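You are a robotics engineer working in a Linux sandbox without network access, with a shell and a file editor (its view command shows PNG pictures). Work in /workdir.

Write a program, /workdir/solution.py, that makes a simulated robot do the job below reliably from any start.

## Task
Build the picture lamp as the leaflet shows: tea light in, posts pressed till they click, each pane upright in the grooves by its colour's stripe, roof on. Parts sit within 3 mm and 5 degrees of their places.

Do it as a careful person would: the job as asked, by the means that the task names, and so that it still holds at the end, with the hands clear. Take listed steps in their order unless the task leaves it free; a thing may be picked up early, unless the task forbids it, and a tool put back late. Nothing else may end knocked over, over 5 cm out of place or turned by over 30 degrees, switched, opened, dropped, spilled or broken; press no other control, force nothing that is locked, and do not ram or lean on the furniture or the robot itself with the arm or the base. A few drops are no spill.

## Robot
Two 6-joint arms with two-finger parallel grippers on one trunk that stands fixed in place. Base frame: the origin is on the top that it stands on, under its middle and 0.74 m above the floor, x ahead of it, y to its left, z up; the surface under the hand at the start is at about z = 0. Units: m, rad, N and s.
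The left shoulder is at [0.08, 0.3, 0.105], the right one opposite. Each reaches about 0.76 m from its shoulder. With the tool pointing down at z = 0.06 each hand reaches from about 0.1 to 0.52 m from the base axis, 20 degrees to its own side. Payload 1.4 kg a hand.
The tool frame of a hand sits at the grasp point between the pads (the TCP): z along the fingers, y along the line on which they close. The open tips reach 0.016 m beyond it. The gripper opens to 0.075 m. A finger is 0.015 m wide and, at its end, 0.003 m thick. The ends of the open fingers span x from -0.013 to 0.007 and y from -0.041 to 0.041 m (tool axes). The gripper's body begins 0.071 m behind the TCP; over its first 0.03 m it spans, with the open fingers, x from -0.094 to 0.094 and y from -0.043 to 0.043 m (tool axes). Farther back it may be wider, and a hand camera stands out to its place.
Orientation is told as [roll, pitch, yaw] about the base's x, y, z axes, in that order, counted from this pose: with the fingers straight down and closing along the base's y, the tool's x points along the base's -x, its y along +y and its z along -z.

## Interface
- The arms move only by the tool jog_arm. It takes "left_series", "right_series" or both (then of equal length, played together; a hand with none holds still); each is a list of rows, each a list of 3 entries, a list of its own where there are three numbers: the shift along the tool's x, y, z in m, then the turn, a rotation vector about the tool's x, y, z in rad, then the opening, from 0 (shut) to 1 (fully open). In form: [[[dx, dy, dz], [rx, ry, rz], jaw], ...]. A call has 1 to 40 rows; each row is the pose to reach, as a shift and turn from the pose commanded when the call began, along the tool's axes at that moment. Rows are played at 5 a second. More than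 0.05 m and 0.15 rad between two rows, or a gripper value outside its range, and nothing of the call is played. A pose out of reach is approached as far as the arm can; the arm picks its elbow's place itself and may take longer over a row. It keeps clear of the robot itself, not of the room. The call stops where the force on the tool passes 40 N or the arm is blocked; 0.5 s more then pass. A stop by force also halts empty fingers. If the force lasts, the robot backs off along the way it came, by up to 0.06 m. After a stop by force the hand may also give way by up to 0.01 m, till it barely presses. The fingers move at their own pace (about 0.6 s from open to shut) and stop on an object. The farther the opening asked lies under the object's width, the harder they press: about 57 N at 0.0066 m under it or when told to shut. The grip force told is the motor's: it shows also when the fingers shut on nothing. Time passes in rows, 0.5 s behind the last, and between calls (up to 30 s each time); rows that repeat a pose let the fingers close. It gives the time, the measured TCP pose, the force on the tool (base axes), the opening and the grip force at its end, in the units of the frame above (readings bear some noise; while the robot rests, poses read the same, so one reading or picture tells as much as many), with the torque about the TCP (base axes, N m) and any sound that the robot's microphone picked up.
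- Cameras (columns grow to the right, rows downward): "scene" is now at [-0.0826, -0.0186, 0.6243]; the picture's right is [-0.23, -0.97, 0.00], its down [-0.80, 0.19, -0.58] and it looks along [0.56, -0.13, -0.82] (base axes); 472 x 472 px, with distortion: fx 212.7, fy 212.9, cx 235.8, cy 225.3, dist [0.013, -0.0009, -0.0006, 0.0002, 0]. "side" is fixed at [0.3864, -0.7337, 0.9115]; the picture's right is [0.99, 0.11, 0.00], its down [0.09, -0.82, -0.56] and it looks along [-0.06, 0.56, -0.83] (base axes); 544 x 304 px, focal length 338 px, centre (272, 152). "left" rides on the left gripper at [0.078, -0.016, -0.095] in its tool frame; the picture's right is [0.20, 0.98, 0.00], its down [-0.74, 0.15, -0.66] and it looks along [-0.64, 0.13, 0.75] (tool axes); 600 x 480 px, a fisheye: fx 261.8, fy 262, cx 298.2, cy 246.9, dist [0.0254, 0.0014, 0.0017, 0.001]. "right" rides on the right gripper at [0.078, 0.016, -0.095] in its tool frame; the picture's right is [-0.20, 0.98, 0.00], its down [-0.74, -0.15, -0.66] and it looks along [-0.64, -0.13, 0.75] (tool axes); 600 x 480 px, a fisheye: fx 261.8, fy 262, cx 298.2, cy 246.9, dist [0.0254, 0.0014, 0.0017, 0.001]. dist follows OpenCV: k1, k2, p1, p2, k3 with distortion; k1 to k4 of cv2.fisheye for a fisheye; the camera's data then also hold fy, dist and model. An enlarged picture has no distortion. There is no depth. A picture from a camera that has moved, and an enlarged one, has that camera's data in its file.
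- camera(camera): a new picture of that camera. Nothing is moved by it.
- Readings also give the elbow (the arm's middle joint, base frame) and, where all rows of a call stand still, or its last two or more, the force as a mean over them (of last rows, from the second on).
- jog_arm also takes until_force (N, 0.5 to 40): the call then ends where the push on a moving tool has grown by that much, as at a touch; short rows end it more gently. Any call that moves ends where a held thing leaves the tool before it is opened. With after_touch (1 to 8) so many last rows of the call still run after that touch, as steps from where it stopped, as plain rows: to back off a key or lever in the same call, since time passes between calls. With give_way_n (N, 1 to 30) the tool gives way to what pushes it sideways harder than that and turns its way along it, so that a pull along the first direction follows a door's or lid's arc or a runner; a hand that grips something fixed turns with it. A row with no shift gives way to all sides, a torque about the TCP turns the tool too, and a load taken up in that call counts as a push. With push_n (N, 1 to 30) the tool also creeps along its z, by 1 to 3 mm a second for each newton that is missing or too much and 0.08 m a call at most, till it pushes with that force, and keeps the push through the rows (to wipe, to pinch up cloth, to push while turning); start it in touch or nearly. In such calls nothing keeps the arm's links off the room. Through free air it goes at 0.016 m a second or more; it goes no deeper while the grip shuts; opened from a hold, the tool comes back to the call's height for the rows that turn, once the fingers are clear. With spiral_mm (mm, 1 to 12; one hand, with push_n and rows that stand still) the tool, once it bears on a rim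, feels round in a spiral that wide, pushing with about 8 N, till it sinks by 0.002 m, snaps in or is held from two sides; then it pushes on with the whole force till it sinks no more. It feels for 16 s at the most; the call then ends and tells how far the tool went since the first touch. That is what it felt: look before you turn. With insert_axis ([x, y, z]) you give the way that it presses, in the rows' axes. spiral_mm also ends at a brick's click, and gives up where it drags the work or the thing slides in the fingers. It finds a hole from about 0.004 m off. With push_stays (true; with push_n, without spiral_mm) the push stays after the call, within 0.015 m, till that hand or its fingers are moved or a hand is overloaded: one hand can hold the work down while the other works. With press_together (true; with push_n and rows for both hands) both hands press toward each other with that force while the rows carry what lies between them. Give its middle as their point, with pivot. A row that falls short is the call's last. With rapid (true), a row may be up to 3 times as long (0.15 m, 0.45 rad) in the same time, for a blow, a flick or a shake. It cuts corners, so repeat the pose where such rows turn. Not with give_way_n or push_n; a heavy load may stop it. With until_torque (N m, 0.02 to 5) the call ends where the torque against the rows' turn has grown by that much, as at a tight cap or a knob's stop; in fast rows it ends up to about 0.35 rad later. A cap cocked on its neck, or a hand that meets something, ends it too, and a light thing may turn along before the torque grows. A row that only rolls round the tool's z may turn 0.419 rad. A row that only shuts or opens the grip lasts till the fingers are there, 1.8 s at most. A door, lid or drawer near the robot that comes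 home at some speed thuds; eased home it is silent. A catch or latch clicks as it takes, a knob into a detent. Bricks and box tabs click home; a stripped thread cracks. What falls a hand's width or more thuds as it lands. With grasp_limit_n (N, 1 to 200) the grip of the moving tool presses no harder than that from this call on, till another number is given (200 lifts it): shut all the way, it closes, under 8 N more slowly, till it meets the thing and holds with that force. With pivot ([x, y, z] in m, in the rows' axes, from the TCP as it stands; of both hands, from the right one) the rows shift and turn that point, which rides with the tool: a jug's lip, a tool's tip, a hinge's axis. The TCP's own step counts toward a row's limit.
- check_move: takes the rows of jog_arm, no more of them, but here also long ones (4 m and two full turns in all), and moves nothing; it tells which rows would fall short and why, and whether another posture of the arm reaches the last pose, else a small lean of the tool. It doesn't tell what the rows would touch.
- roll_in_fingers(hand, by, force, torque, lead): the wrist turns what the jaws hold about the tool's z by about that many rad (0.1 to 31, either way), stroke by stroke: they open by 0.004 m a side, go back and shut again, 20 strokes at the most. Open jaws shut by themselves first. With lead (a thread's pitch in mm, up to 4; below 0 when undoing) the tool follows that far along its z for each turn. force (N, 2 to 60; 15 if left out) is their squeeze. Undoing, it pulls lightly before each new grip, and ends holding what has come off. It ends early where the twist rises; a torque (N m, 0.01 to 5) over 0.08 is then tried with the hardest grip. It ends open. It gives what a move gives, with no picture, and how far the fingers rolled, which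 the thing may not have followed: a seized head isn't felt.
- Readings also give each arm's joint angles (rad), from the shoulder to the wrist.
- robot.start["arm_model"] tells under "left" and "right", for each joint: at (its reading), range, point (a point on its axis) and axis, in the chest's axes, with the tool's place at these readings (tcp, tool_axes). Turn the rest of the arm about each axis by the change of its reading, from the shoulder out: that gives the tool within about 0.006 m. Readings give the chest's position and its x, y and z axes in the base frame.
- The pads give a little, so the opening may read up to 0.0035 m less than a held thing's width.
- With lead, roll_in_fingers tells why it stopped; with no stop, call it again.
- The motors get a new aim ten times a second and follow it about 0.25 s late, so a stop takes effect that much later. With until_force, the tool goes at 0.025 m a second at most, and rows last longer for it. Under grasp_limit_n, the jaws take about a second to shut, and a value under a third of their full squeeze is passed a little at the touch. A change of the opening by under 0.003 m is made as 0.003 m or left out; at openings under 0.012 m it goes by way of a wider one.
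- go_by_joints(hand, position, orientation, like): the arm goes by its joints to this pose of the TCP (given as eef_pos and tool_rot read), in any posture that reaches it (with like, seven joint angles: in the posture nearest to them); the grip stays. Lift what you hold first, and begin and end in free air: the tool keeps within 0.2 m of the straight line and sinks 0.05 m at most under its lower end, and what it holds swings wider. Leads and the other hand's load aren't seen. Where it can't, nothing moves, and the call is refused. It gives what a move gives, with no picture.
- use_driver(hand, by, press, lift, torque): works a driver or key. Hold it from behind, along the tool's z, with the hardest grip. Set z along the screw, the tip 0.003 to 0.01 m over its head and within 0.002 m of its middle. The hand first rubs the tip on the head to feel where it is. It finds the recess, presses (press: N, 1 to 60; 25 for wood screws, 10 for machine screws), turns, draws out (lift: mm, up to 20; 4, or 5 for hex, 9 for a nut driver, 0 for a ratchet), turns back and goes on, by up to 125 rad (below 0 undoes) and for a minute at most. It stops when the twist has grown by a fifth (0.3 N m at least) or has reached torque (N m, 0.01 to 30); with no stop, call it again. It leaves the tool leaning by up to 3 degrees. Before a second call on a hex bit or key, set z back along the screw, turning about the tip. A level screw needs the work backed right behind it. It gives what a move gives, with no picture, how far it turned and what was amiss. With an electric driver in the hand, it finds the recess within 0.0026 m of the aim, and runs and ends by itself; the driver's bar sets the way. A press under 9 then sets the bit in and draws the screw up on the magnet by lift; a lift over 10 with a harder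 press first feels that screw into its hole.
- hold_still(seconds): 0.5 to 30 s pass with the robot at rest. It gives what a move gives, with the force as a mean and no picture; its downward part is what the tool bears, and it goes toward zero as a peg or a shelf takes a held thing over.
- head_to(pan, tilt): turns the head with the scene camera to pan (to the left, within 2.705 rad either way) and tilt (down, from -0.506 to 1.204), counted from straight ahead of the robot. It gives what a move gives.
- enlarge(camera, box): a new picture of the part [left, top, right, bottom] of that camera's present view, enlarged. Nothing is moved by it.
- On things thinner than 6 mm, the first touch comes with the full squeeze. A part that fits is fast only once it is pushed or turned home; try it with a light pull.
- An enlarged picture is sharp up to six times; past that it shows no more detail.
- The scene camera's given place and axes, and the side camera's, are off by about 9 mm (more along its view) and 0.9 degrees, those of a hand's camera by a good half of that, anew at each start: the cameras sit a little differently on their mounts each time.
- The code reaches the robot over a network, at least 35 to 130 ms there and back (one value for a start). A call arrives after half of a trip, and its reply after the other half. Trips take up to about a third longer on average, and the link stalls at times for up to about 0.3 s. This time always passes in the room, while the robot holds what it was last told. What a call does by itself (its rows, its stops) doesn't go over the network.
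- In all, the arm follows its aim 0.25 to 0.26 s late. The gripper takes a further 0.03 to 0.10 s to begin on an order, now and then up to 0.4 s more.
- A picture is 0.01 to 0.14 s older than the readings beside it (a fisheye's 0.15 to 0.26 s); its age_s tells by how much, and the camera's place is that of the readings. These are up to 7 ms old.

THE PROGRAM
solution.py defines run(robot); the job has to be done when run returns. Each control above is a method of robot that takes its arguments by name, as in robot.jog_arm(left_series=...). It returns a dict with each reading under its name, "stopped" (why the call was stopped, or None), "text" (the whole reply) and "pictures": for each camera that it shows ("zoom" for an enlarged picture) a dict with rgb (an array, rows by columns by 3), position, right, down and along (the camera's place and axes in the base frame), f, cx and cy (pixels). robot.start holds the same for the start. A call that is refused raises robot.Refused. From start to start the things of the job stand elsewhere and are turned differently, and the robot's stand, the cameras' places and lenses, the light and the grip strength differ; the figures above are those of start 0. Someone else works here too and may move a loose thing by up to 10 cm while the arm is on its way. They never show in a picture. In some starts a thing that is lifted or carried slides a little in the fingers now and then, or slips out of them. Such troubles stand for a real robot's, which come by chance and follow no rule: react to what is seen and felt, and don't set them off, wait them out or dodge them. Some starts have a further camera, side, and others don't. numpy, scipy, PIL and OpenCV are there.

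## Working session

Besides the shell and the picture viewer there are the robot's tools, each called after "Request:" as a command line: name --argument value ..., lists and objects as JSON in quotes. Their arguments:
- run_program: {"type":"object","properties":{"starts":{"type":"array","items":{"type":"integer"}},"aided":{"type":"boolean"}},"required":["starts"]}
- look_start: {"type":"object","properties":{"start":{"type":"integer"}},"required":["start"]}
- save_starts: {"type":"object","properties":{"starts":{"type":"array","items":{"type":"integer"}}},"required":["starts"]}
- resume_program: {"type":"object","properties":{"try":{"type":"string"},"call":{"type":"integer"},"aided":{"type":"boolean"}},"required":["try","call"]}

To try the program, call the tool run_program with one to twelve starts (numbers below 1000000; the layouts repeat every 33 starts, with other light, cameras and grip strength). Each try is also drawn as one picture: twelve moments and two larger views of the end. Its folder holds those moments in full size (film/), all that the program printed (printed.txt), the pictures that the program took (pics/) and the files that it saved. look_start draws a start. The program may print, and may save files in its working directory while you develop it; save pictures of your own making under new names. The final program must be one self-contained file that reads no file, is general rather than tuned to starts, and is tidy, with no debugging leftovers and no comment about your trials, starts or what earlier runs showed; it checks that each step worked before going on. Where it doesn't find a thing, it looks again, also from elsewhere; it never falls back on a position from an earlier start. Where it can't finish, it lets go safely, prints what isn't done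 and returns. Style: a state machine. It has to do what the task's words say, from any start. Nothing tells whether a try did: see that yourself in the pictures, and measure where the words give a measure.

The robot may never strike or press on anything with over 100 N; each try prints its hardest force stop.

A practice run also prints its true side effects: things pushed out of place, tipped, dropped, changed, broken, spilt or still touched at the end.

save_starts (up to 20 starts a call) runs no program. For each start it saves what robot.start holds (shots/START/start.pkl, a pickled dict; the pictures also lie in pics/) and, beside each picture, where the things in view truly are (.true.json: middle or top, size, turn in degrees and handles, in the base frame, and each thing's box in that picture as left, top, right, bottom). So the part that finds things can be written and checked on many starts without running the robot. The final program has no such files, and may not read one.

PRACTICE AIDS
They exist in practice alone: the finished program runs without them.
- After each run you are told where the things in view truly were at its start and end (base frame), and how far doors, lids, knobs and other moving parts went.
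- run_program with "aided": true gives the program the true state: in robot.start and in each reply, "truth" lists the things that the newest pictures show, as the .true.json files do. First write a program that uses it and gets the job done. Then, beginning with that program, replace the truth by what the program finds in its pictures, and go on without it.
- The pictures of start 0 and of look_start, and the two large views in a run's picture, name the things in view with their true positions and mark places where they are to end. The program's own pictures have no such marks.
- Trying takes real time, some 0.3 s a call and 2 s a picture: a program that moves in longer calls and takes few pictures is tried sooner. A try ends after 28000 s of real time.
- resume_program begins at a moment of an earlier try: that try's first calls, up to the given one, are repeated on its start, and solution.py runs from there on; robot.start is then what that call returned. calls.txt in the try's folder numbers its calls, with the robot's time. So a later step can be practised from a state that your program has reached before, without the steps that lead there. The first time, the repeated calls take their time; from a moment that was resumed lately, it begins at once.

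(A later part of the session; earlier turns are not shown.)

Request:
run_program --starts '[168,169,172,174,176,178,180,182,183,184]'

```text
start 168: the program ran to its end; ended at 669 s after 627 calls; force stops 0; side effects: none; picture: runs/032_start168/film.png
truly, at the start (base frame, m): picture lamp base middle [0.424, 0.086, 0.013], turned 106.0 degrees; electric tea light middle [0.186, 0.066, 0.018], turned -37.0 degrees; red picture pane middle [0.444, -0.237, 0.054], turned -121.0 degrees; blue picture pane middle [0.374, -0.194, 0.054], turned -121.0 degrees; green picture pane middle [0.482, -0.26, 0.054], turned -121.0 degrees; yellow picture pane middle [0.41, -0.216, 0.054], turned -121.0 degrees; picture lamp roof middle [0.435, 0.322, 0.028], turned -7.0 degrees; corner post middle [0.223, 0.358, 0.06], turned -71.0 degrees; corner post middle [0.238, 0.315, 0.06], turned -71.0 degrees; corner post middle [0.253, 0.273, 0.06], turned -71.0 degrees; corner post middle [0.268, 0.23, 0.06], turned -71.0 degrees; pane holder middle [0.427, -0.226, 0.012], turned -121.0 degrees; post holder middle [0.246, 0.294, 0.015], turned -71.0 degrees; picture lamp leaflet middle [0.679, 0.146, 0.133], turned -82.0 degrees; snake plant middle [0.75, -0.493, 0.25], turned -64.0 degrees
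truly, at the end (base frame, m): picture lamp base middle [0.411, 0.095, 0.013], turned 90.0 degrees; electric tea light middle [0.41, 0.096, 0.037], turned -20.0 degrees; red picture pane middle [0.459, 0.095, 0.068], turned -89.0 degrees; blue picture pane middle [0.41, 0.144, 0.068], turned -179.0 degrees; green picture pane middle [0.363, 0.096, 0.068], turned -90.0 degrees; yellow picture pane middle [0.411, 0.047, 0.068], turned -179.0 degrees; picture lamp roof middle [0.411, 0.095, 0.138], turned 0.0 degrees; corner post middle [0.363, 0.143, 0.064], turned -180.0 degrees; corner post middle [0.363, 0.047, 0.064], turned 179.0 degrees; corner post middle [0.459, 0.048, 0.064], turned 180.0 degrees; corner post middle [0.459, 0.144, 0.064], turned -90.0 degrees; post holder middle [0.246, 0.294, 0.015], turned -71.0 degrees
The lamp is built.

start 169: the program ran to its end; ended at 581 s after 596 calls; force stops 0; side effects: none; picture: runs/032_start169/film.png
truly, at the start (base frame, m): picture lamp base middle [0.478, -0.013, 0.013], turned 19.0 degrees; electric tea light middle [0.284, -0.081, 0.018], turned 170.0 degrees; red picture pane middle [0.236, -0.197, 0.054], turned -109.0 degrees; blue picture pane middle [0.158, -0.171, 0.054], turned -109.0 degrees; green picture pane middle [0.278, -0.211, 0.054], turned -109.0 degrees; yellow picture pane middle [0.198, -0.184, 0.054], turned -109.0 degrees; picture lamp roof middle [0.413, 0.2, 0.028], turned -177.0 degrees; corner post middle [0.243, 0.209, 0.06], turned -111.0 degrees; corner post middle [0.227, 0.167, 0.06], turned -111.0 degrees; corner post middle [0.211, 0.125, 0.06], turned -111.0 degrees; corner post middle [0.195, 0.082, 0.06], turned -111.0 degrees;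 pane holder middle [0.217, -0.191, 0.012], turned -109.0 degrees; post holder middle [0.219, 0.146, 0.015], turned -111.0 degrees; picture lamp leaflet middle [0.708, -0.009, 0.133], turned -96.0 degrees; snake plant middle [0.622, -0.668, 0.25], turned -76.0 degrees; mug middle [0.774, 0.543, 0.048], turned 44.0 degrees
truly, at the end (base frame, m): picture lamp base middle [0.478, -0.013, 0.013], turned 19.0 degrees; electric tea light middle [0.479, -0.013, 0.037], turned -159.0 degrees; red picture pane middle [0.494, -0.058, 0.068], turned -161.0 degrees; blue picture pane middle [0.524, 0.003, 0.068], turned -71.0 degrees; green picture pane middle [0.463, 0.033, 0.068], turned -161.0 degrees; yellow picture pane middle [0.433, -0.029, 0.068], turned -71.0 degrees; picture lamp roof middle [0.479, -0.013, 0.138], turned 109.0 degrees; corner post middle [0.448, -0.074, 0.064], turned -162.0 degrees; corner post middle [0.508, 0.048, 0.064], turned -161.0 degrees; corner post middle [0.539, -0.043, 0.064], turned -160.0 degrees; corner post middle [0.417, 0.017, 0.064], turned -161.0 degrees
The lamp is built.

start 172: the program ran to its end; ended at 587 s after 642 calls; force stops 0; side effects: none; picture: runs/032_start172/film.png
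truly, at the start (base frame, m): picture lamp base middle [0.378, -0.013, 0.013], turned -146.0 degrees; electric tea light middle [0.193, 0.053, 0.018], turned 103.0 degrees; red picture pane middle [0.19, -0.178, 0.054], turned -110.0 degrees; blue picture pane middle [0.114, -0.149, 0.054], turned -110.0 degrees; green picture pane middle [0.232, -0.193, 0.054], turned -110.0 degrees; yellow picture pane middle [0.153, -0.164, 0.054], turned -110.0 degrees; picture lamp roof middle [0.521, 0.163, 0.028], turned -90.0 degrees; corner post middle [0.556, 0.395, 0.06], turned -156.0 degrees; corner post middle [0.515, 0.376, 0.06], turned -156.0 degrees; corner post middle [0.474, 0.358, 0.06], turned -156.0 degrees; corner post middle [0.433, 0.339, 0.06], turned -156.0 degrees; pane holder middle [0.172, -0.171, 0.012], turned -110.0 degrees; snake plant middle [0.099, -0.568, 0.25], turned -118.0 degrees; post holder middle [0.495, 0.367, 0.015], turned -156.0 degrees; picture lamp leaflet middle [0.543, -0.154, 0.133], turned -139.0 degrees
truly, at the end (base frame, m): picture lamp base middle [0.378, -0.013, 0.013], turned -146.0 degrees; electric tea light middle [0.378, -0.013, 0.037], turned 119.0 degrees; red picture pane middle [0.352, 0.027, 0.068], turned -146.0 degrees; blue picture pane middle [0.339, -0.04, 0.068], turned -57.0 degrees; green picture pane middle [0.405, -0.053, 0.068], turned -146.0 degrees; yellow picture pane middle [0.418, 0.013, 0.068], turned -56.0 degrees; picture lamp roof middle [0.379, -0.013, 0.138], turned -146.0 degrees; corner post middle [0.445, -0.027, 0.064], turned 124.0 degrees; corner post middle [0.365, -0.08, 0.064], turned 124.0 degrees; corner post middle [0.392, 0.053, 0.064], turned 124.0 degrees; corner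 post middle [0.312, 0.0, 0.064], turned 124.0 degrees; picture lamp leaflet middle [0.543, -0.154, 0.133], turned -139.0 degrees
The lamp is built.

start 174: the program ran to its end; ended at 590 s after 626 calls; force stops 0; side effects: none; picture: runs/032_start174/film.png
truly, at the start (base frame, m): picture lamp base middle [0.225, -0.063, 0.013], turned -132.0 degrees; electric tea light middle [0.332, -0.239, 0.018], turned -134.0 degrees; red picture pane middle [0.286, -0.412, 0.054], turned -96.0 degrees; blue picture pane middle [0.205, -0.403, 0.054], turned -96.0 degrees; green picture pane middle [0.33, -0.417, 0.054], turned -96.0 degrees; yellow picture pane middle [0.247, -0.408, 0.054], turned -96.0 degrees; picture lamp roof middle [0.428, 0.117, 0.028], turned -91.0 degrees; corner post middle [0.247, 0.242, 0.06], turned -121.0 degrees; corner post middle [0.224, 0.203, 0.06], turned -121.0 degrees; corner post middle [0.201, 0.165, 0.06], turned -121.0 degrees; corner post middle [0.178, 0.126, 0.06], turned -121.0 degrees; pane holder middle [0.266, -0.41, 0.012], turned -96.0 degrees; post holder middle [0.212, 0.184, 0.015], turned -121.0 degrees; mug middle [0.75, 0.48, 0.048], turned 47.0 degrees; picture lamp leaflet middle [0.655, -0.026, 0.133], turned -93.0 degrees
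truly, at the end (base frame, m): picture lamp base middle [0.224, -0.064, 0.013], turned -154.0 degrees; electric tea light middle [0.224, -0.065, 0.037], turned -104.0 degrees; red picture pane middle [0.203, -0.021, 0.068], turned 26.0 degrees; blue picture pane middle [0.181, -0.085, 0.068], turned 116.0 degrees; green picture pane middle [0.245, -0.107, 0.068], turned 26.0 degrees; yellow picture pane middle [0.267, -0.043, 0.068], turned 116.0 degrees; picture lamp roof middle [0.224, -0.065, 0.138], turned -64.0 degrees; corner post middle [0.202, -0.128, 0.064], turned -156.0 degrees; corner post middle [0.16, -0.042, 0.064], turned -155.0 degrees; corner post middle [0.288, -0.086, 0.064], turned -153.0 degrees; corner post middle [0.246, 0.0, 0.064], turned -153.0 degrees
The lamp is built.

start 176: the program ran to its end; ended at 535 s after 570 calls; force stops 0; side effects: none; picture: runs/032_start176/film.png
truly, at the start (base frame, m): picture lamp base middle [0.263, 0.136, 0.013], turned 110.0 degrees; electric tea light middle [0.158, -0.01, 0.018], turned 126.0 degrees; red picture pane middle [0.296, -0.149, 0.054], turned -146.0 degrees; blue picture pane middle [0.25, -0.082, 0.054], turned -146.0 degrees; green picture pane middle [0.321, -0.186, 0.054], turned -146.0 degrees; yellow picture pane middle [0.273, -0.116, 0.054], turned -146.0 degrees; picture lamp roof middle [0.563, 0.235, 0.028], turned 179.0 degrees; corner post middle [0.404, 0.446, 0.06], turned -110.0 degrees; corner post middle [0.389, 0.403, 0.06], turned -110.0 degrees; corner post middle [0.374, 0.361, 0.06], turned -110.0 degrees; corner post middle [0.358, 0.319, 0.06], turned -110.0 degrees; post holder middle [0.381, 0.382, 0.015], turned -110.0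 degrees; pane holder middle [0.285, -0.132, 0.012], turned -146.0 degrees; picture lamp leaflet middle [0.559, -0.149, 0.133], turned -130.0 degrees; snake plant middle [0.2, -0.611, 0.25], turned -111.0 degrees
truly, at the end (base frame, m): picture lamp base middle [0.263, 0.136, 0.013], turned 110.0 degrees; electric tea light middle [0.262, 0.136, 0.037], turned 160.0 degrees; red picture pane middle [0.308, 0.153, 0.068], turned -69.0 degrees; blue picture pane middle [0.246, 0.181, 0.068], turned -160.0 degrees; green picture pane middle [0.217, 0.119, 0.068], turned -70.0 degrees; yellow picture pane middle [0.279, 0.092, 0.068], turned -160.0 degrees; picture lamp roof middle [0.263, 0.136, 0.138], turned 110.0 degrees; corner post middle [0.291, 0.198, 0.064], turned -161.0 degrees; corner post middle [0.201, 0.165, 0.064], turned -160.0 degrees; corner post middle [0.234, 0.075, 0.064], turned -161.0 degrees; corner post middle [0.324, 0.108, 0.064], turned -161.0 degrees
The lamp is built.

start 178: the program ran to its end; ended at 543 s after 588 calls; force stops 0; side effects: none; picture: runs/032_start178/film.png
truly, at the start (base frame, m): picture lamp base middle [0.356, 0.02, 0.013], turned 20.0 degrees; electric tea light middle [0.167, 0.082, 0.018], turned 46.0 degrees; red picture pane middle [0.239, -0.173, 0.054], turned -94.0 degrees; blue picture pane middle [0.158, -0.168, 0.054], turned -94.0 degrees; green picture pane middle [0.284, -0.177, 0.054], turned -94.0 degrees; yellow picture pane middle [0.2, -0.171, 0.054], turned -94.0 degrees; picture lamp roof middle [0.545, 0.153, 0.028], turned -29.0 degrees; corner post middle [0.46, 0.322, 0.06], turned -123.0 degrees; corner post middle [0.436, 0.284, 0.06], turned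 -123.0 degrees; corner post middle [0.411, 0.246, 0.06], turned -123.0 degrees; corner post middle [0.387, 0.209, 0.06], turned -123.0 degrees; post holder middle [0.423, 0.265, 0.015], turned -123.0 degrees; pane holder middle [0.219, -0.172, 0.012], turned -94.0 degrees; snake plant middle [0.203, -0.608, 0.25], turned -110.0 degrees; picture lamp leaflet middle [0.603, -0.108, 0.133], turned -134.0 degrees
truly, at the end (base frame, m): picture lamp base middle [0.356, 0.02, 0.013], turned 20.0 degrees; electric tea light middle [0.356, 0.021, 0.037], turned 53.0 degrees; red picture pane middle [0.372, -0.024, 0.068], turned -160.0 degrees; blue picture pane middle [0.401, 0.037, 0.068], turned -70.0 degrees; green picture pane middle [0.339, 0.065, 0.068], turned -160.0 degrees; yellow picture pane middle [0.311, 0.005, 0.068], turned -70.0 degrees; picture lamp roof middle [0.356, 0.021, 0.138], turned -70.0 degrees; corner post middle [0.294, 0.049, 0.064], turned -160.0 degrees; corner post middle [0.384, 0.082, 0.064], turned -160.0 degrees; corner post middle [0.327, -0.041, 0.064], turned -161.0 degrees; corner post middle [0.417, -0.009, 0.064], turned -162.0 degrees; post holder middle [0.424, 0.265, 0.015], turned -122.0 degrees
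The lamp is built.

start 180: the program ran to its end; ended at 572 s after 580 calls; force stops 0; side effects: none; picture: runs/032_start180/film.png
truly, at the start (base frame, m): picture lamp base middle [0.392, 0.05, 0.013], turned 32.0 degrees; electric tea light middle [0.275, 0.153, 0.018], turned -109.0 degrees; red picture pane middle [0.221, -0.138, 0.054], turned -161.0 degrees; blue picture pane middle [0.194, -0.061, 0.054], turned -161.0 degrees; green picture pane middle [0.236, -0.18, 0.054], turned -161.0 degrees; yellow picture pane middle [0.208, -0.101, 0.054], turned -161.0 degrees; picture lamp roof middle [0.617, 0.206, 0.028], turned 120.0 degrees; corner post middle [0.525, 0.297, 0.06], turned -161.0 degrees; corner post middle [0.482, 0.282, 0.06], turned -161.0 degrees; corner post middle [0.44, 0.267, 0.06], turned -161.0 degrees; corner post middle [0.397, 0.252, 0.06], turned -161.0 degrees; post holder middle [0.461, 0.274, 0.015], turned -161.0 degrees; pane holder middle [0.215, -0.119, 0.012], turned -161.0 degrees; picture lamp leaflet middle [0.631, -0.082, 0.133], turned -142.0 degrees; snake plant middle [0.091, -0.568, 0.25], turned -122.0 degrees
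truly, at the end (base frame, m): picture lamp base middle [0.392, 0.05, 0.013], turned 32.0 degrees; red picture pane middle [0.417, 0.009, 0.068], turned -148.0 degrees; blue picture pane middle [0.433, 0.075, 0.068], turned 121.0 degrees; green picture pane middle [0.367, 0.091, 0.068], turned -148.0 degrees; yellow picture pane middle [0.351, 0.025, 0.068], turned 121.0 degrees; picture lamp roof middle [0.392, 0.05, 0.138], turned 31.0 degrees; corner post middle [0.458, 0.034, 0.064], turned 121.0 degrees; corner post middle [0.376, -0.016, 0.064], turned 122.0 degrees; corner post middle [0.408, 0.116, 0.064], turned 122.0 degrees; corner post middle [0.326, 0.066, 0.064], turned 122.0 degrees
The lamp is built.

start 182: the program ran to its end; ended at 621 s after 607 calls; force stops 0; side effects: none; picture: runs/032_start182/film.png
truly, at the start (base frame, m): picture lamp base middle [0.451, -0.15, 0.013], turned -169.0 degrees; electric tea light middle [0.187, -0.153, 0.018], turned 92.0 degrees; red picture pane middle [0.424, -0.363, 0.054], turned -88.0 degrees; blue picture pane middle [0.343, -0.366, 0.054], turned -88.0 degrees; green picture pane middle [0.469, -0.361, 0.054], turned -88.0 degrees; yellow picture pane middle [0.385, -0.364, 0.054], turned -88.0 degrees; picture lamp roof middle [0.436, 0.167, 0.028], turned 142.0 degrees; corner post middle [0.249, 0.211, 0.06], turned -105.0 degrees; corner post middle [0.237, 0.167, 0.06], turned -105.0 degrees; corner post middle [0.226, 0.124, 0.06], turned -105.0 degrees; corner post middle [0.214, 0.08, 0.06], turned -105.0 degrees; pane holder middle [0.405, -0.364, 0.012], turned -88.0 degrees; post holder middle [0.232, 0.145, 0.015], turned -105.0 degrees; mug middle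 [0.676, 0.566, 0.048], turned 54.0 degrees; picture lamp leaflet middle [0.706, 0.02, 0.133], turned -86.0 degrees
truly, at the end (base frame, m): picture lamp base middle [0.441, -0.158, 0.013], turned -174.0 degrees; electric tea light middle [0.441, -0.159, 0.037], turned 61.0 degrees; red picture pane middle [0.435, -0.111, 0.068], turned 6.0 degrees; blue picture pane middle [0.393, -0.163, 0.068], turned 96.0 degrees; green picture pane middle [0.446, -0.206, 0.068], turned 7.0 degrees; yellow picture pane middle [0.488, -0.153, 0.068], turned 96.0 degrees; picture lamp roof middle [0.441, -0.157, 0.138], turned 96.0 degrees; corner post middle [0.398, -0.211, 0.064], turned -174.0 degrees; corner post middle [0.483, -0.105, 0.064], turned -173.0 degrees; corner post middle [0.494, -0.2, 0.064], turned -173.0 degrees; corner post middle [0.388, -0.116, 0.064], turned -173.0 degrees
The lamp is built.

start 183: the program ran to its end; ended at 617 s after 567 calls; force stops 0; side effects: none; picture: runs/032_start183/film.png
truly, at the start (base frame, m): picture lamp base middle [0.22, -0.166, 0.013], turned 70.0 degrees; electric tea light middle [0.296, -0.326, 0.018], turned 23.0 degrees; red picture pane middle [0.472, -0.385, 0.054], turned -51.0 degrees; blue picture pane middle [0.409, -0.437, 0.054], turned -51.0 degrees; green picture pane middle [0.506, -0.357, 0.054], turned -51.0 degrees; yellow picture pane middle [0.441, -0.41, 0.054], turned -51.0 degrees; picture lamp roof middle [0.361, 0.049, 0.028], turned 24.0 degrees; corner post middle [0.162, 0.125, 0.06], turned -84.0 degrees; corner post middle [0.167, 0.08, 0.06], turned -84.0 degrees; corner post middle [0.171, 0.035, 0.06], turned -84.0 degrees; corner post middle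 [0.175, -0.01, 0.06], turned -84.0 degrees; mug middle [0.683, 0.468, 0.048], turned 54.0 degrees; pane holder middle [0.456, -0.398, 0.012], turned -51.0 degrees; post holder middle [0.169, 0.057, 0.015], turned -84.0 degrees
truly, at the end (base frame, m): picture lamp base middle [0.216, -0.171, 0.013], turned 89.0 degrees; electric tea light middle [0.215, -0.171, 0.037], turned 87.0 degrees; red picture pane middle [0.264, -0.172, 0.068], turned 88.0 degrees; blue picture pane middle [0.217, -0.122, 0.068], turned -1.0 degrees; green picture pane middle [0.168, -0.169, 0.068], turned 89.0 degrees; yellow picture pane middle [0.215, -0.218, 0.068], turned -1.0 degrees; picture lamp roof middle [0.216, -0.171, 0.138], turned -1.0 degrees; corner post middle [0.263, -0.22, 0.064], turned 179.0 degrees; corner post middle [0.169, -0.122, 0.064], turned -91.0 degrees; corner post middle [0.265, -0.124, 0.064], turned -2.0 degrees; corner post middle [0.167, -0.218, 0.064], turned -91.0 degrees
The lamp is built.

start 184: the program ran to its end; ended at 533 s after 562 calls; force stops 0; side effects: none; picture: runs/032_start184/film.png
truly, at the start (base frame, m): picture lamp base middle [0.373, -0.097, 0.013], turned -102.0 degrees; electric tea light middle [0.113, -0.125, 0.018], turned 173.0 degrees; red picture pane middle [0.439, -0.311, 0.054], turned -95.0 degrees; blue picture pane middle [0.358, -0.304, 0.054], turned -95.0 degrees; green picture pane middle [0.484, -0.315, 0.054], turned -95.0 degrees; yellow picture pane middle [0.4, -0.308, 0.054], turned -95.0 degrees; picture lamp roof middle [0.401, 0.187, 0.028], turned 177.0 degrees; corner post middle [0.189, 0.101, 0.06], turned -93.0 degrees; corner post middle [0.187, 0.056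, 0.06], turned -93.0 degrees; corner post middle [0.185, 0.011, 0.06], turned -93.0 degrees; corner post middle [0.182, -0.034, 0.06], turned -93.0 degrees; pane holder middle [0.42, -0.31, 0.012], turned -95.0 degrees; picture lamp leaflet middle [0.649, -0.22, 0.133], turned -89.0 degrees; post holder middle [0.186, 0.034, 0.015], turned -93.0 degrees; mug middle [0.746, 0.449, 0.048], turned 44.0 degrees
truly, at the end (base frame, m): picture lamp base middle [0.373, -0.097, 0.013], turned -102.0 degrees; electric tea light middle [0.373, -0.098, 0.037], turned 158.0 degrees; red picture pane middle [0.326, -0.086, 0.068], turned -103.0 degrees; blue picture pane middle [0.363, -0.143, 0.068], turned 168.0 degrees; green picture pane middle [0.42, -0.107, 0.068], turned -102.0 degrees; yellow picture pane middle [0.384, -0.049, 0.068], turned 168.0 degrees; picture lamp roof middle [0.373, -0.097, 0.138], turned 168.0 degrees; corner post middle [0.43, -0.06, 0.064], turned 169.0 degrees; corner post middle [0.336, -0.04, 0.064], turned -101.0 degrees; corner post middle [0.41, -0.154, 0.064], turned 170.0 degrees; corner post middle [0.316, -0.133, 0.064], turned 167.0 degrees; pane holder middle [0.42, -0.31, 0.012], turned -95.0 degrees
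The lamp is built.
```

```bash
cd /workdir; cp -r src bak/src032; grep "SLIP\|SETBACK\|== withdraw" runs/032*/trace.txt | sed 's/runs.032_start//; s/.trace.txt//' | cut -c1-120
```

```text
168:   54 c041 SLIP [  0.0  -0.0   0.0 | -0.1 -1.6 -0.0] 0.85 touched
168:  115 c105 == withdraw
169:   59 c057 SLIP [  0.0   0.1   0.9 | -0.3  3.5  0.2] 0.90 touched
169:   63 c062 SLIP [  0.0   0.1   1.3 |  0.0  6.5 -0.1] 0.85 touched
169:  565 c584 SLIP [ -0.0   0.4   0.2 |  0.0  2.0 -0.2] 0.79 touched
174:  100 c107 == withdraw
174:  458 c476 SLIP [ -0.0  -0.5   0.0 |  0.7 -1.2  1.0] 0.83 
174:  468 c493 SLIP [ -0.0   0.5   0.0 | -0.6  1.6 -0.4] 0.90 touched
176:  102 c108 SLIP [  0.0   0.0   0.0 | -0.4 -1.6 -0.1] 0.80 touched
176:  234 c241 SLIP [  0.0  -0.4  -4.5 | -0.1  0.0 -0.4] 0.77 
176:  398 c412 SLIP [  0.0  -0.1   0.0 |  0.7 -1.5 -0.1] 0.89 
176:  405 c424 SLIP [ -0.0   0.2   1.1 |  0.1  0.0 -0.1] 0.93 
178:  245 c259 == withdraw
180:  316 c304 SLIP [  0.0   0.0   0.0 |  0.3 -1.5  0.0] 0.90 
182:   91 c081 SLIP [  0.0  -0.2  -3.3 |  0.1  0.0  0.4] 0.85 
182:   93 c085 SLIP [ -0.0   0.2   0.0 | -0.0 -1.5 -0.5] 0.84 
182:  114 c117 SLIP [  0.0  -0.0  -0.0 | -0.1  1.7  0.2] 0.85 touched
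182:  114 c117 == withdraw
182:  166 c174 SLIP [ -0.0  -0.0  -2.3 |  0.5  0.0  0.7] 0.87 
182:  211 c219 SLIP [ -0.0  -0.0   1.1 | -0.1 -0.0  0.2] 0.89 
183:  286 c250 SLIP [ -0.0  -0.3  -5.8 |  0.4  0.0  0.4] 0.69 
183:  290 c254 SLIP [ -0.0   0.2   5.2 | -0.3  1.9  0.0] 0.76 
183:  400 c350 SLIP [  0.1   0.4  -5.3 |  0.5 -2.6  0.4] 0.89 
183:  479 c419 SLIP [ -0.0  -0.4  -3.5 | -0.0 -0.0  0.7] 0.79 
183:  490 c436 SLIP [ -0.0   0.1  -3.5 |  0.3  0.0 -0.2] 0.86 touched
184:  138 c131 SLIP [ -0.0   0.1  -5.7 |  0.1 -0.0 -0.0] 0.77 
184:  140 c135 SLIP [ -0.0   0.0   4.6 |  0.0 -0.0 -0.0] 0.81 
184:  187 c186 SLIP [ -0.0  -0.3  -1.0 |  0.6  0.0  1.5] 0.88 
```

View /workdir/runs/032_start174/film.png

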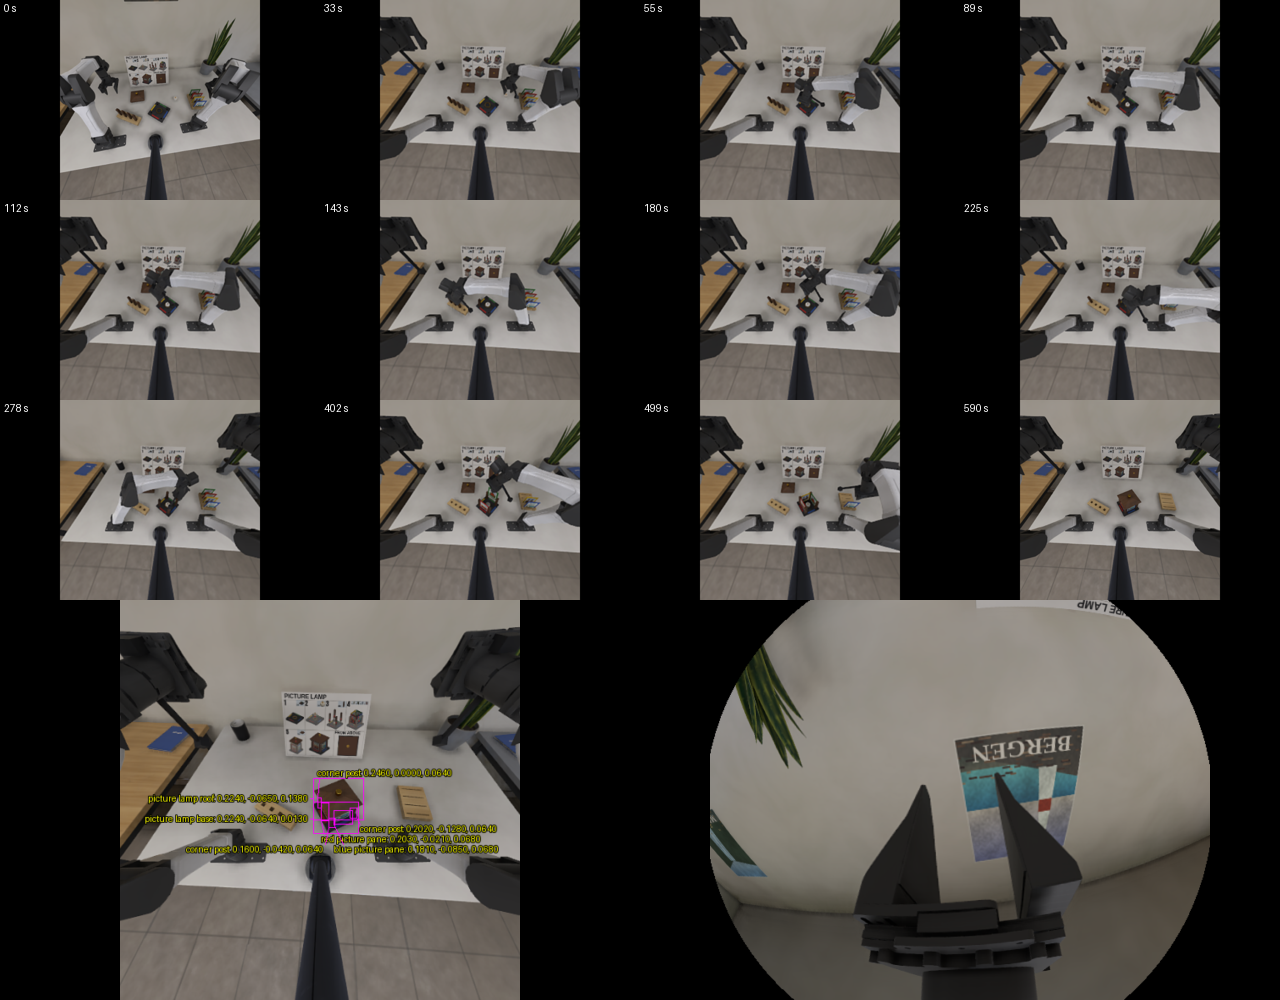

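Request:
run_program --starts '[185,186,187,189,190,192,193,194,195,197]'

```text
start 185: the program ran to its end; ended at 651 s after 636 calls; force stops 0; side effects: none; picture: runs/033_start185/film.png
truly, at the start (base frame, m): picture lamp base middle [0.318, 0.239, 0.013], turned -118.0 degrees; electric tea light middle [0.164, 0.132, 0.018], turned -164.0 degrees; red picture pane middle [0.262, 0.0, 0.054], turned -100.0 degrees; blue picture pane middle [0.182, 0.014, 0.054], turned -100.0 degrees; green picture pane middle [0.306, -0.008, 0.054], turned -100.0 degrees; yellow picture pane middle [0.223, 0.007, 0.054], turned -100.0 degrees; picture lamp roof middle [0.396, 0.506, 0.028], turned 123.0 degrees; corner post middle [0.167, 0.565, 0.06], turned -63.0 degrees; corner post middle [0.187, 0.525, 0.06], turned -63.0 degrees; corner post middle [0.207, 0.484, 0.06], turned -63.0 degrees; corner post middle [0.227, 0.444, 0.06], turned -63.0 degrees; picture lamp leaflet middle [0.592, 0.311, 0.133], turned -94.0 degrees; snake plant middle [0.587, -0.324, 0.25], turned -75.0 degrees; pane holder middle [0.243, 0.003, 0.012], turned -100.0 degrees; post holder middle [0.197, 0.505, 0.015], turned -63.0 degrees
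truly, at the end (base frame, m): picture lamp base middle [0.319, 0.239, 0.013], turned -118.0 degrees; electric tea light middle [0.318, 0.238, 0.037], turned -157.0 degrees; red picture pane middle [0.276, 0.261, 0.068], turned -117.0 degrees; blue picture pane middle [0.296, 0.197, 0.068], turned -28.0 degrees; green picture pane middle [0.361, 0.217, 0.068], turned -118.0 degrees; yellow picture pane middle [0.341, 0.282, 0.068], turned -27.0 degrees; picture lamp roof middle [0.319, 0.239, 0.138], turned 62.0 degrees; corner post middle [0.254, 0.219, 0.064], turned -118.0 degrees; corner post middle [0.298, 0.304, 0.064], turned -117.0 degrees; corner post middle [0.339, 0.174, 0.064], turned -117.0 degrees; corner post middle [0.383, 0.259, 0.064], turned -118.0 degrees; picture lamp leaflet middle [0.592, 0.311, 0.133], turned -94.0 degrees
DEV c264 the base is not where it was
The lamp is built.

start 186: the program ran to its end; ended at 578 s after 562 calls; force stops 0; side effects: none; picture: runs/033_start186/film.png
truly, at the start (base frame, m): picture lamp base middle [0.375, -0.004, 0.013], turned -34.0 degrees; electric tea light middle [0.232, 0.084, 0.018], turned 83.0 degrees; red picture pane middle [0.177, -0.035, 0.054], turned -138.0 degrees; blue picture pane middle [0.123, 0.026, 0.054], turned -138.0 degrees; green picture pane middle [0.206, -0.068, 0.054], turned -138.0 degrees; yellow picture pane middle [0.151, -0.005, 0.054], turned -138.0 degrees; picture lamp roof middle [0.608, 0.162, 0.028], turned -1.0 degrees; corner post middle [0.444, 0.245, 0.06], turned -136.0 degrees; corner post middle [0.412, 0.213, 0.06], turned -136.0 degrees; corner post middle [0.38, 0.182, 0.06], turned -136.0 degrees; corner post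 middle [0.348, 0.15, 0.06], turned -136.0 degrees; post holder middle [0.396, 0.198, 0.015], turned -136.0 degrees; picture lamp leaflet middle [0.577, -0.17, 0.133], turned -137.0 degrees; pane holder middle [0.164, -0.02, 0.012], turned -138.0 degrees; snake plant middle [0.115, -0.587, 0.25], turned -117.0 degrees
truly, at the end (base frame, m): picture lamp base middle [0.374, 0.002, 0.013], turned -15.0 degrees; electric tea light middle [0.373, 0.001, 0.037], turned 110.0 degrees; red picture pane middle [0.361, -0.045, 0.068], turned -15.0 degrees; blue picture pane middle [0.42, -0.011, 0.068], turned -105.0 degrees; green picture pane middle [0.387, 0.048, 0.068], turned -15.0 degrees; yellow picture pane middle [0.327, 0.014, 0.068], turned -104.0 degrees; picture lamp roof middle [0.373, 0.001, 0.138], turned -15.0 degrees; corner post middle [0.34, 0.06, 0.064], turned -105.0 degrees; corner post middle [0.315, -0.033, 0.064], turned -104.0 degrees; corner post middle [0.432, 0.036, 0.064], turned -105.0 degrees; corner post middle [0.408, -0.057, 0.064], turned -106.0 degrees
The lamp is built.

start 187: the program ran to its end; ended at 629 s after 679 calls; force stops 0; side effects: none; picture: runs/033_start187/film.png
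truly, at the start (base frame, m): picture lamp base middle [0.472, -0.022, 0.013], turned 2.0 degrees; electric tea light middle [0.172, -0.019, 0.018], turned -116.0 degrees; red picture pane middle [0.425, -0.265, 0.054], turned -120.0 degrees; blue picture pane middle [0.355, -0.225, 0.054], turned -120.0 degrees; green picture pane middle [0.464, -0.287, 0.054], turned -120.0 degrees; yellow picture pane middle [0.391, -0.246, 0.054], turned -120.0 degrees; picture lamp roof middle [0.431, 0.323, 0.028], turned 42.0 degrees; corner post middle [0.253, 0.289, 0.06], turned -118.0 degrees; corner post middle [0.232, 0.249, 0.06], turned -118.0 degrees; corner post middle [0.211, 0.21, 0.06], turned -118.0 degrees; corner post middle [0.189, 0.17, 0.06], turned -118.0 degrees; pane holder middle [0.408, -0.255, 0.012], turned -120.0 degrees; post holder middle [0.221, 0.23, 0.015], turned -118.0 degrees; picture lamp leaflet middle [0.695, 0.094, 0.133], turned -79.0 degrees
truly, at the end (base frame, m): picture lamp base middle [0.47, -0.02, 0.013], turned -20.0 degrees; electric tea light middle [0.47, -0.02, 0.037], turned 172.0 degrees; yellow picture pane middle [0.424, -0.003, 0.068], turned -110.0 degrees; picture lamp roof middle [0.47, -0.021, 0.138], turned -20.0 degrees; corner post middle [0.408, -0.048, 0.064], turned 69.0 degrees; corner post middle [0.531, 0.008, 0.064], turned 160.0 degrees; corner post middle [0.441, 0.042, 0.064], turned 159.0 degrees; corner post middle [0.498, -0.082, 0.064], turned 162.0 degrees; post holder middle [0.222, 0.23, 0.015], turned -118.0 degrees
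The lamp is built.

start 189: the program ran to its end; ended at 534 s after 526 calls; force stops 0; side effects: none; picture: runs/033_start189/film.png
truly, at the start (base frame, m): picture lamp base middle [0.319, 0.211, 0.013], turned -175.0 degrees; electric tea light middle [0.141, 0.092, 0.018], turned -80.0 degrees; red picture pane middle [0.416, -0.007, 0.054], turned -71.0 degrees; blue picture pane middle [0.339, -0.034, 0.054], turned -71.0 degrees; green picture pane middle [0.458, 0.007, 0.054], turned -71.0 degrees; yellow picture pane middle [0.379, -0.02, 0.054], turned -71.0 degrees; picture lamp roof middle [0.361, 0.441, 0.028], turned 8.0 degrees; corner post middle [0.16, 0.62, 0.06], turned -105.0 degrees; corner post middle [0.148, 0.576, 0.06], turned -105.0 degrees; corner post middle [0.137, 0.532, 0.06], turned -105.0 degrees; corner post middle [0.125, 0.489, 0.06], turned -105.0 degrees; picture lamp leaflet middle [0.571, 0.303, 0.133], turned -91.0 degrees; snake plant middle [0.624, -0.346, 0.25], turned -69.0 degrees; pane holder middle [0.397, -0.014, 0.012], turned -71.0 degrees; post holder middle [0.143, 0.554, 0.015], turned -105.0 degrees
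truly, at the end (base frame, m): picture lamp base middle [0.319, 0.211, 0.013], turned -175.0 degrees; electric tea light middle [0.318, 0.211, 0.037], turned -30.0 degrees; red picture pane middle [0.315, 0.259, 0.068], turned 5.0 degrees; blue picture pane middle [0.271, 0.206, 0.068], turned -86.0 degrees; green picture pane middle [0.323, 0.163, 0.068], turned 5.0 degrees; yellow picture pane middle [0.367, 0.214, 0.068], turned -86.0 degrees; picture lamp roof middle [0.319, 0.21, 0.138], turned 5.0 degrees; corner post middle [0.267, 0.255, 0.064], turned -175.0 degrees; corner post middle [0.371, 0.167, 0.064], turned -175.0 degrees; corner post middle [0.275, 0.159, 0.064], turned -176.0 degrees; corner post middle [0.363, 0.262, 0.064], turned -176.0 degrees; picture lamp leaflet middle [0.571, 0.303, 0.133], turned -91.0 degrees
The lamp is built.

start 190: the program ran to its end; ended at 914 s after 869 calls; force stops 0; side effects: none; picture: runs/033_start190/film.png
truly, at the start (base frame, m): picture lamp base middle [0.458, -0.074, 0.013], turned -153.0 degrees; electric tea light middle [0.31, -0.16, 0.018], turned -57.0 degrees; red picture pane middle [0.289, -0.38, 0.054], turned -66.0 degrees; blue picture pane middle [0.214, -0.412, 0.054], turned -66.0 degrees; green picture pane middle [0.33, -0.362, 0.054], turned -66.0 degrees; yellow picture pane middle [0.253, -0.395, 0.054], turned -66.0 degrees; picture lamp roof middle [0.384, 0.19, 0.028], turned 26.0 degrees; corner post middle [0.217, 0.217, 0.06], turned -93.0 degrees; corner post middle [0.214, 0.172, 0.06], turned -93.0 degrees; corner post middle [0.212, 0.127, 0.06], turned -93.0 degrees; corner post middle [0.21, 0.082, 0.06], turned -93.0 degrees; pane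 holder middle [0.271, -0.387, 0.012], turned -66.0 degrees; post holder middle [0.213, 0.15, 0.015], turned -93.0 degrees; mug middle [0.704, 0.562, 0.048], turned 53.0 degrees
truly, at the end (base frame, m): picture lamp base middle [0.45, -0.077, 0.013], turned -128.0 degrees; electric tea light middle [0.449, -0.076, 0.037], turned -39.0 degrees; red picture pane middle [0.412, -0.047, 0.068], turned 52.0 degrees; blue picture pane middle [0.42, -0.115, 0.068], turned -37.0 degrees; green picture pane middle [0.488, -0.106, 0.068], turned 53.0 degrees; yellow picture pane middle [0.478, -0.038, 0.068], turned -37.0 degrees; picture lamp roof middle [0.45, -0.077, 0.138], turned -38.0 degrees; corner post middle [0.458, -0.144, 0.064], turned -128.0 degrees; corner post middle [0.441, -0.009, 0.064], turned -126.0 degrees; corner post middle [0.517, -0.068, 0.064], turned -126.0 degrees; corner post middle [0.382, -0.085, 0.064], turned -128.0 degrees
DEV c797 the right arm fell short: stopped in row 5 (right hand): the held thing left the tool; the commanded pose is now the measured one
The lamp is built.

start 192: the program ran to its end; ended at 583 s after 601 calls; force stops 0; side effects: none; picture: runs/033_start192/film.png
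truly, at the start (base frame, m): picture lamp base middle [0.22, -0.077, 0.013], turned -112.0 degrees; electric tea light middle [0.151, -0.213, 0.018], turned 125.0 degrees; red picture pane middle [0.379, -0.341, 0.054], turned -76.0 degrees; blue picture pane middle [0.3, -0.36, 0.054], turned -76.0 degrees; green picture pane middle [0.423, -0.33, 0.054], turned -76.0 degrees; yellow picture pane middle [0.341, -0.35, 0.054], turned -76.0 degrees; picture lamp roof middle [0.439, -0.067, 0.028], turned 21.0 degrees; corner post middle [0.343, 0.219, 0.06], turned -130.0 degrees; corner post middle [0.314, 0.185, 0.06], turned -130.0 degrees; corner post middle [0.285, 0.15, 0.06], turned -130.0 degrees; corner post middle [0.256, 0.116, 0.06], turned -130.0 degrees; pane holder middle [0.36, -0.345, 0.012], turned -76.0 degrees; post holder middle [0.3, 0.167, 0.015], turned -130.0 degrees; picture lamp leaflet middle [0.682, -0.101, 0.133], turned -98.0 degrees; mug middle [0.754, 0.446, 0.048], turned 44.0 degrees
truly, at the end (base frame, m): picture lamp base middle [0.22, -0.082, 0.013], turned -91.0 degrees; electric tea light middle [0.219, -0.082, 0.037], turned -166.0 degrees; red picture pane middle [0.171, -0.08, 0.068], turned 88.0 degrees; blue picture pane middle [0.218, -0.13, 0.068], turned -2.0 degrees; green picture pane middle [0.267, -0.083, 0.068], turned 88.0 degrees; yellow picture pane middle [0.221, -0.034, 0.068], turned -1.0 degrees; picture lamp roof middle [0.22, -0.082, 0.138], turned 88.0 degrees; corner post middle [0.17, -0.128, 0.064], turned 177.0 degrees; corner post middle [0.266, -0.131, 0.064], turned -92.0 degrees; corner post middle [0.173, -0.032, 0.064], turned -92.0 degrees; corner post middle [0.269, -0.035, 0.064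], turned -92.0 degrees; pane holder middle [0.362, -0.345, 0.012], turned -76.0 degrees
The lamp is built.

start 193: the program ran to its end; ended at 705 s after 640 calls; force stops 0; side effects: none; picture: runs/033_start193/film.png
truly, at the start (base frame, m): picture lamp base middle [0.294, 0.266, 0.013], turned 81.0 degrees; electric tea light middle [0.158, 0.266, 0.018], turned -4.0 degrees; red picture pane middle [0.204, -0.028, 0.054], turned -116.0 degrees; blue picture pane middle [0.131, 0.008, 0.054], turned -116.0 degrees; green picture pane middle [0.244, -0.048, 0.054], turned -116.0 degrees; yellow picture pane middle [0.169, -0.011, 0.054], turned -116.0 degrees; picture lamp roof middle [0.38, 0.516, 0.028], turned -134.0 degrees; corner post middle [0.215, 0.546, 0.06], turned -84.0 degrees; corner post middle [0.22, 0.502, 0.06], turned -84.0 degrees; corner post middle [0.225, 0.457, 0.06], turned -84.0 degrees; corner post middle [0.23, 0.412, 0.06], turned -84.0 degrees; picture lamp leaflet middle [0.604, 0.239, 0.133], turned -94.0 degrees; snake plant middle [0.55, -0.378, 0.25], turned -74.0 degrees; post holder middle [0.223, 0.479, 0.015], turned -84.0 degrees; pane holder middle [0.186, -0.019, 0.012], turned -116.0 degrees
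truly, at the end (base frame, m): picture lamp base middle [0.282, 0.265, 0.013], turned 55.0 degrees; electric tea light middle [0.282, 0.265, 0.037], turned -60.0 degrees; red picture pane middle [0.321, 0.238, 0.068], turned 55.0 degrees; blue picture pane middle [0.309, 0.305, 0.068], turned -35.0 degrees; green picture pane middle [0.242, 0.293, 0.068], turned 55.0 degrees; yellow picture pane middle [0.255, 0.226, 0.068], turned -35.0 degrees; picture lamp roof middle [0.283, 0.265, 0.138], turned 145.0 degrees; corner post middle [0.27, 0.332, 0.064], turned 146.0 degrees; corner post middle [0.215, 0.253, 0.064], turned -125.0 degrees; corner post middle [0.294, 0.198, 0.064], turned -124.0 degrees; corner post middle [0.349, 0.277, 0.064], turned -125.0 degrees; snake plant middle [0.55, -0.378, 0.25], turned -74.0 degrees; picture lamp leaflet middle [0.604, 0.239, 0.133], turned -94.0 degrees
The lamp is built.

start 194: the program ran to its end; ended at 607 s after 575 calls; force stops 0; side effects: gr pane blue is still touched; picture: runs/033_start194/film.png
truly, at the start (base frame, m): picture lamp base middle [0.411, -0.137, 0.013], turned 66.0 degrees; electric tea light middle [0.236, -0.06, 0.018], turned 50.0 degrees; red picture pane middle [0.273, -0.33, 0.054], turned -96.0 degrees; blue picture pane middle [0.192, -0.321, 0.054], turned -96.0 degrees; green picture pane middle [0.317, -0.335, 0.054], turned -96.0 degrees; yellow picture pane middle [0.234, -0.326, 0.054], turned -96.0 degrees; picture lamp roof middle [0.339, 0.095, 0.028], turned -116.0 degrees; corner post middle [0.168, 0.137, 0.06], turned -99.0 degrees; corner post middle [0.161, 0.092, 0.06], turned -99.0 degrees; corner post middle [0.154, 0.048, 0.06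], turned -99.0 degrees; corner post middle [0.148, 0.003, 0.06], turned -99.0 degrees; pane holder middle [0.253, -0.328, 0.012], turned -96.0 degrees; picture lamp leaflet middle [0.642, -0.067, 0.133], turned -95.0 degrees; post holder middle [0.158, 0.07, 0.015], turned -99.0 degrees; mug middle [0.731, 0.492, 0.048], turned 47.0 degrees
truly, at the end (base frame, m): picture lamp base middle [0.411, -0.137, 0.013], turned 66.0 degrees; electric tea light middle [0.412, -0.137, 0.037], turned 21.0 degrees; red picture pane middle [0.455, -0.158, 0.068], turned 66.0 degrees; blue picture pane middle [0.145, -0.307, 0.024], turned -99.0 degrees; green picture pane middle [0.368, -0.117, 0.068], turned 66.0 degrees; yellow picture pane middle [0.392, -0.181, 0.068], turned -24.0 degrees; picture lamp roof middle [0.339, 0.095, 0.028], turned -116.0 degrees; corner post middle [0.475, -0.113, 0.064], turned -114.0 degrees; corner post middle [0.387, -0.074, 0.064], turned -115.0 degrees; corner post middle [0.435, -0.201, 0.064], turned 156.0 degrees; corner post middle [0.348, -0.161, 0.064], turned 155.0 degrees; pane holder middle [0.267, -0.329, 0.012], turned -99.0 degrees
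DEV c298 the base is not where it was
DEV c310 the base is not where it was
DEV c322 the base is not where it was
DEV c334 the base is not where it was
DEV c523 no arm can bring the blue pane to its place
DEV c533 no arm can bring the blue pane to its place
DEV c540 no arm can bring the blue pane to its place
DEV c547 no arm can bring the blue pane to its place
DEV c554 no arm can bring the blue pane to its place
DEV c561 no arm can bring the blue pane to its place
DEV c568 no arm can bring the blue pane to its place
DEV c575 no arm can bring the blue pane to its place
Not done: blue pane, roof; no arm can bring the blue pane to its place.

start 195: the program ran to its end; ended at 553 s after 590 calls; force stops 0; side effects: none; picture: runs/033_start195/film.png
truly, at the start (base frame, m): picture lamp base middle [0.366, -0.257, 0.013], turned 33.0 degrees; electric tea light middle [0.153, -0.263, 0.018], turned 157.0 degrees; red picture pane middle [0.326, -0.513, 0.054], turned -94.0 degrees; blue picture pane middle [0.245, -0.508, 0.054], turned -94.0 degrees; green picture pane middle [0.371, -0.516, 0.054], turned -94.0 degrees; yellow picture pane middle [0.287, -0.511, 0.054], turned -94.0 degrees; picture lamp roof middle [0.491, 0.03, 0.028], turned 72.0 degrees; corner post middle [0.211, 0.088, 0.06], turned -54.0 degrees; corner post middle [0.237, 0.052, 0.06], turned -54.0 degrees; corner post middle [0.264, 0.015, 0.06], turned -54.0 degrees; corner post middle [0.29, -0.021, 0.06], turned -54.0 degrees; pane holder middle [0.307, -0.512, 0.012], turned -94.0 degrees; post holder middle [0.25, 0.033, 0.015], turned -54.0 degrees; mug middle [0.706, 0.402, 0.048], turned 54.0 degrees
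truly, at the end (base frame, m): picture lamp base middle [0.366, -0.257, 0.013], turned 33.0 degrees; electric tea light middle [0.366, -0.257, 0.037], turned -115.0 degrees; red picture pane middle [0.392, -0.297, 0.068], turned 33.0 degrees; blue picture pane middle [0.406, -0.231, 0.068], turned -57.0 degrees; green picture pane middle [0.34, -0.217, 0.068], turned 33.0 degrees; yellow picture pane middle [0.326, -0.284, 0.068], turned -58.0 degrees; picture lamp roof middle [0.367, -0.257, 0.138], turned 32.0 degrees; corner post middle [0.3, -0.243, 0.064], turned -58.0 degrees; corner post middle [0.352, -0.324, 0.064], turned -58.0 degrees; corner post middle [0.381, -0.191, 0.064], turned -57.0 degrees; corner post middle [0.432, -0.272, 0.064], turned -57.0 degrees
DEV c19 the right arm fell short: out of reach
DEV c544 the base is not where it was
The lamp is built.

start 197: the program ran to its end; ended at 609 s after 610 calls; force stops 0; side effects: none; picture: runs/033_start197/film.png
truly, at the start (base frame, m): picture lamp base middle [0.394, -0.021, 0.013], turned 16.0 degrees; electric tea light middle [0.195, 0.147, 0.018], turned 71.0 degrees; red picture pane middle [0.179, -0.105, 0.054], turned -100.0 degrees; blue picture pane middle [0.099, -0.091, 0.054], turned -100.0 degrees; green picture pane middle [0.223, -0.112, 0.054], turned -100.0 degrees; yellow picture pane middle [0.14, -0.098, 0.054], turned -100.0 degrees; picture lamp roof middle [0.522, 0.141, 0.028], turned -116.0 degrees; corner post middle [0.482, 0.362, 0.06], turned -135.0 degrees; corner post middle [0.45, 0.33, 0.06], turned -135.0 degrees; corner post middle [0.418, 0.299, 0.06], turned -135.0 degrees; corner post middle [0.386, 0.267, 0.06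], turned -135.0 degrees; post holder middle [0.434, 0.314, 0.015], turned -135.0 degrees; picture lamp leaflet middle [0.522, -0.224, 0.133], turned -136.0 degrees; pane holder middle [0.16, -0.102, 0.012], turned -100.0 degrees; snake plant middle [0.126, -0.618, 0.25], turned -117.0 degrees
truly, at the end (base frame, m): picture lamp base middle [0.394, -0.021, 0.013], turned 16.0 degrees; electric tea light middle [0.395, -0.022, 0.037], turned 37.0 degrees; red picture pane middle [0.408, -0.067, 0.068], turned -164.0 degrees; blue picture pane middle [0.441, -0.008, 0.068], turned -75.0 degrees; green picture pane middle [0.382, 0.025, 0.068], turned 16.0 degrees; yellow picture pane middle [0.348, -0.034, 0.068], turned -75.0 degrees; picture lamp roof middle [0.395, -0.02, 0.138], turned -165.0 degrees; corner post middle [0.361, -0.08, 0.064], turned 106.0 degrees; corner post middle [0.454, -0.055, 0.064], turned 105.0 degrees; corner post middle [0.335, 0.012, 0.064], turned 106.0 degrees; corner post middle [0.428, 0.038, 0.064], turned -164.0 degrees; picture lamp leaflet middle [0.522, -0.224, 0.133], turned -136.0 degrees; post holder middle [0.434, 0.315, 0.015], turned -135.0 degrees
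The lamp is built.
```

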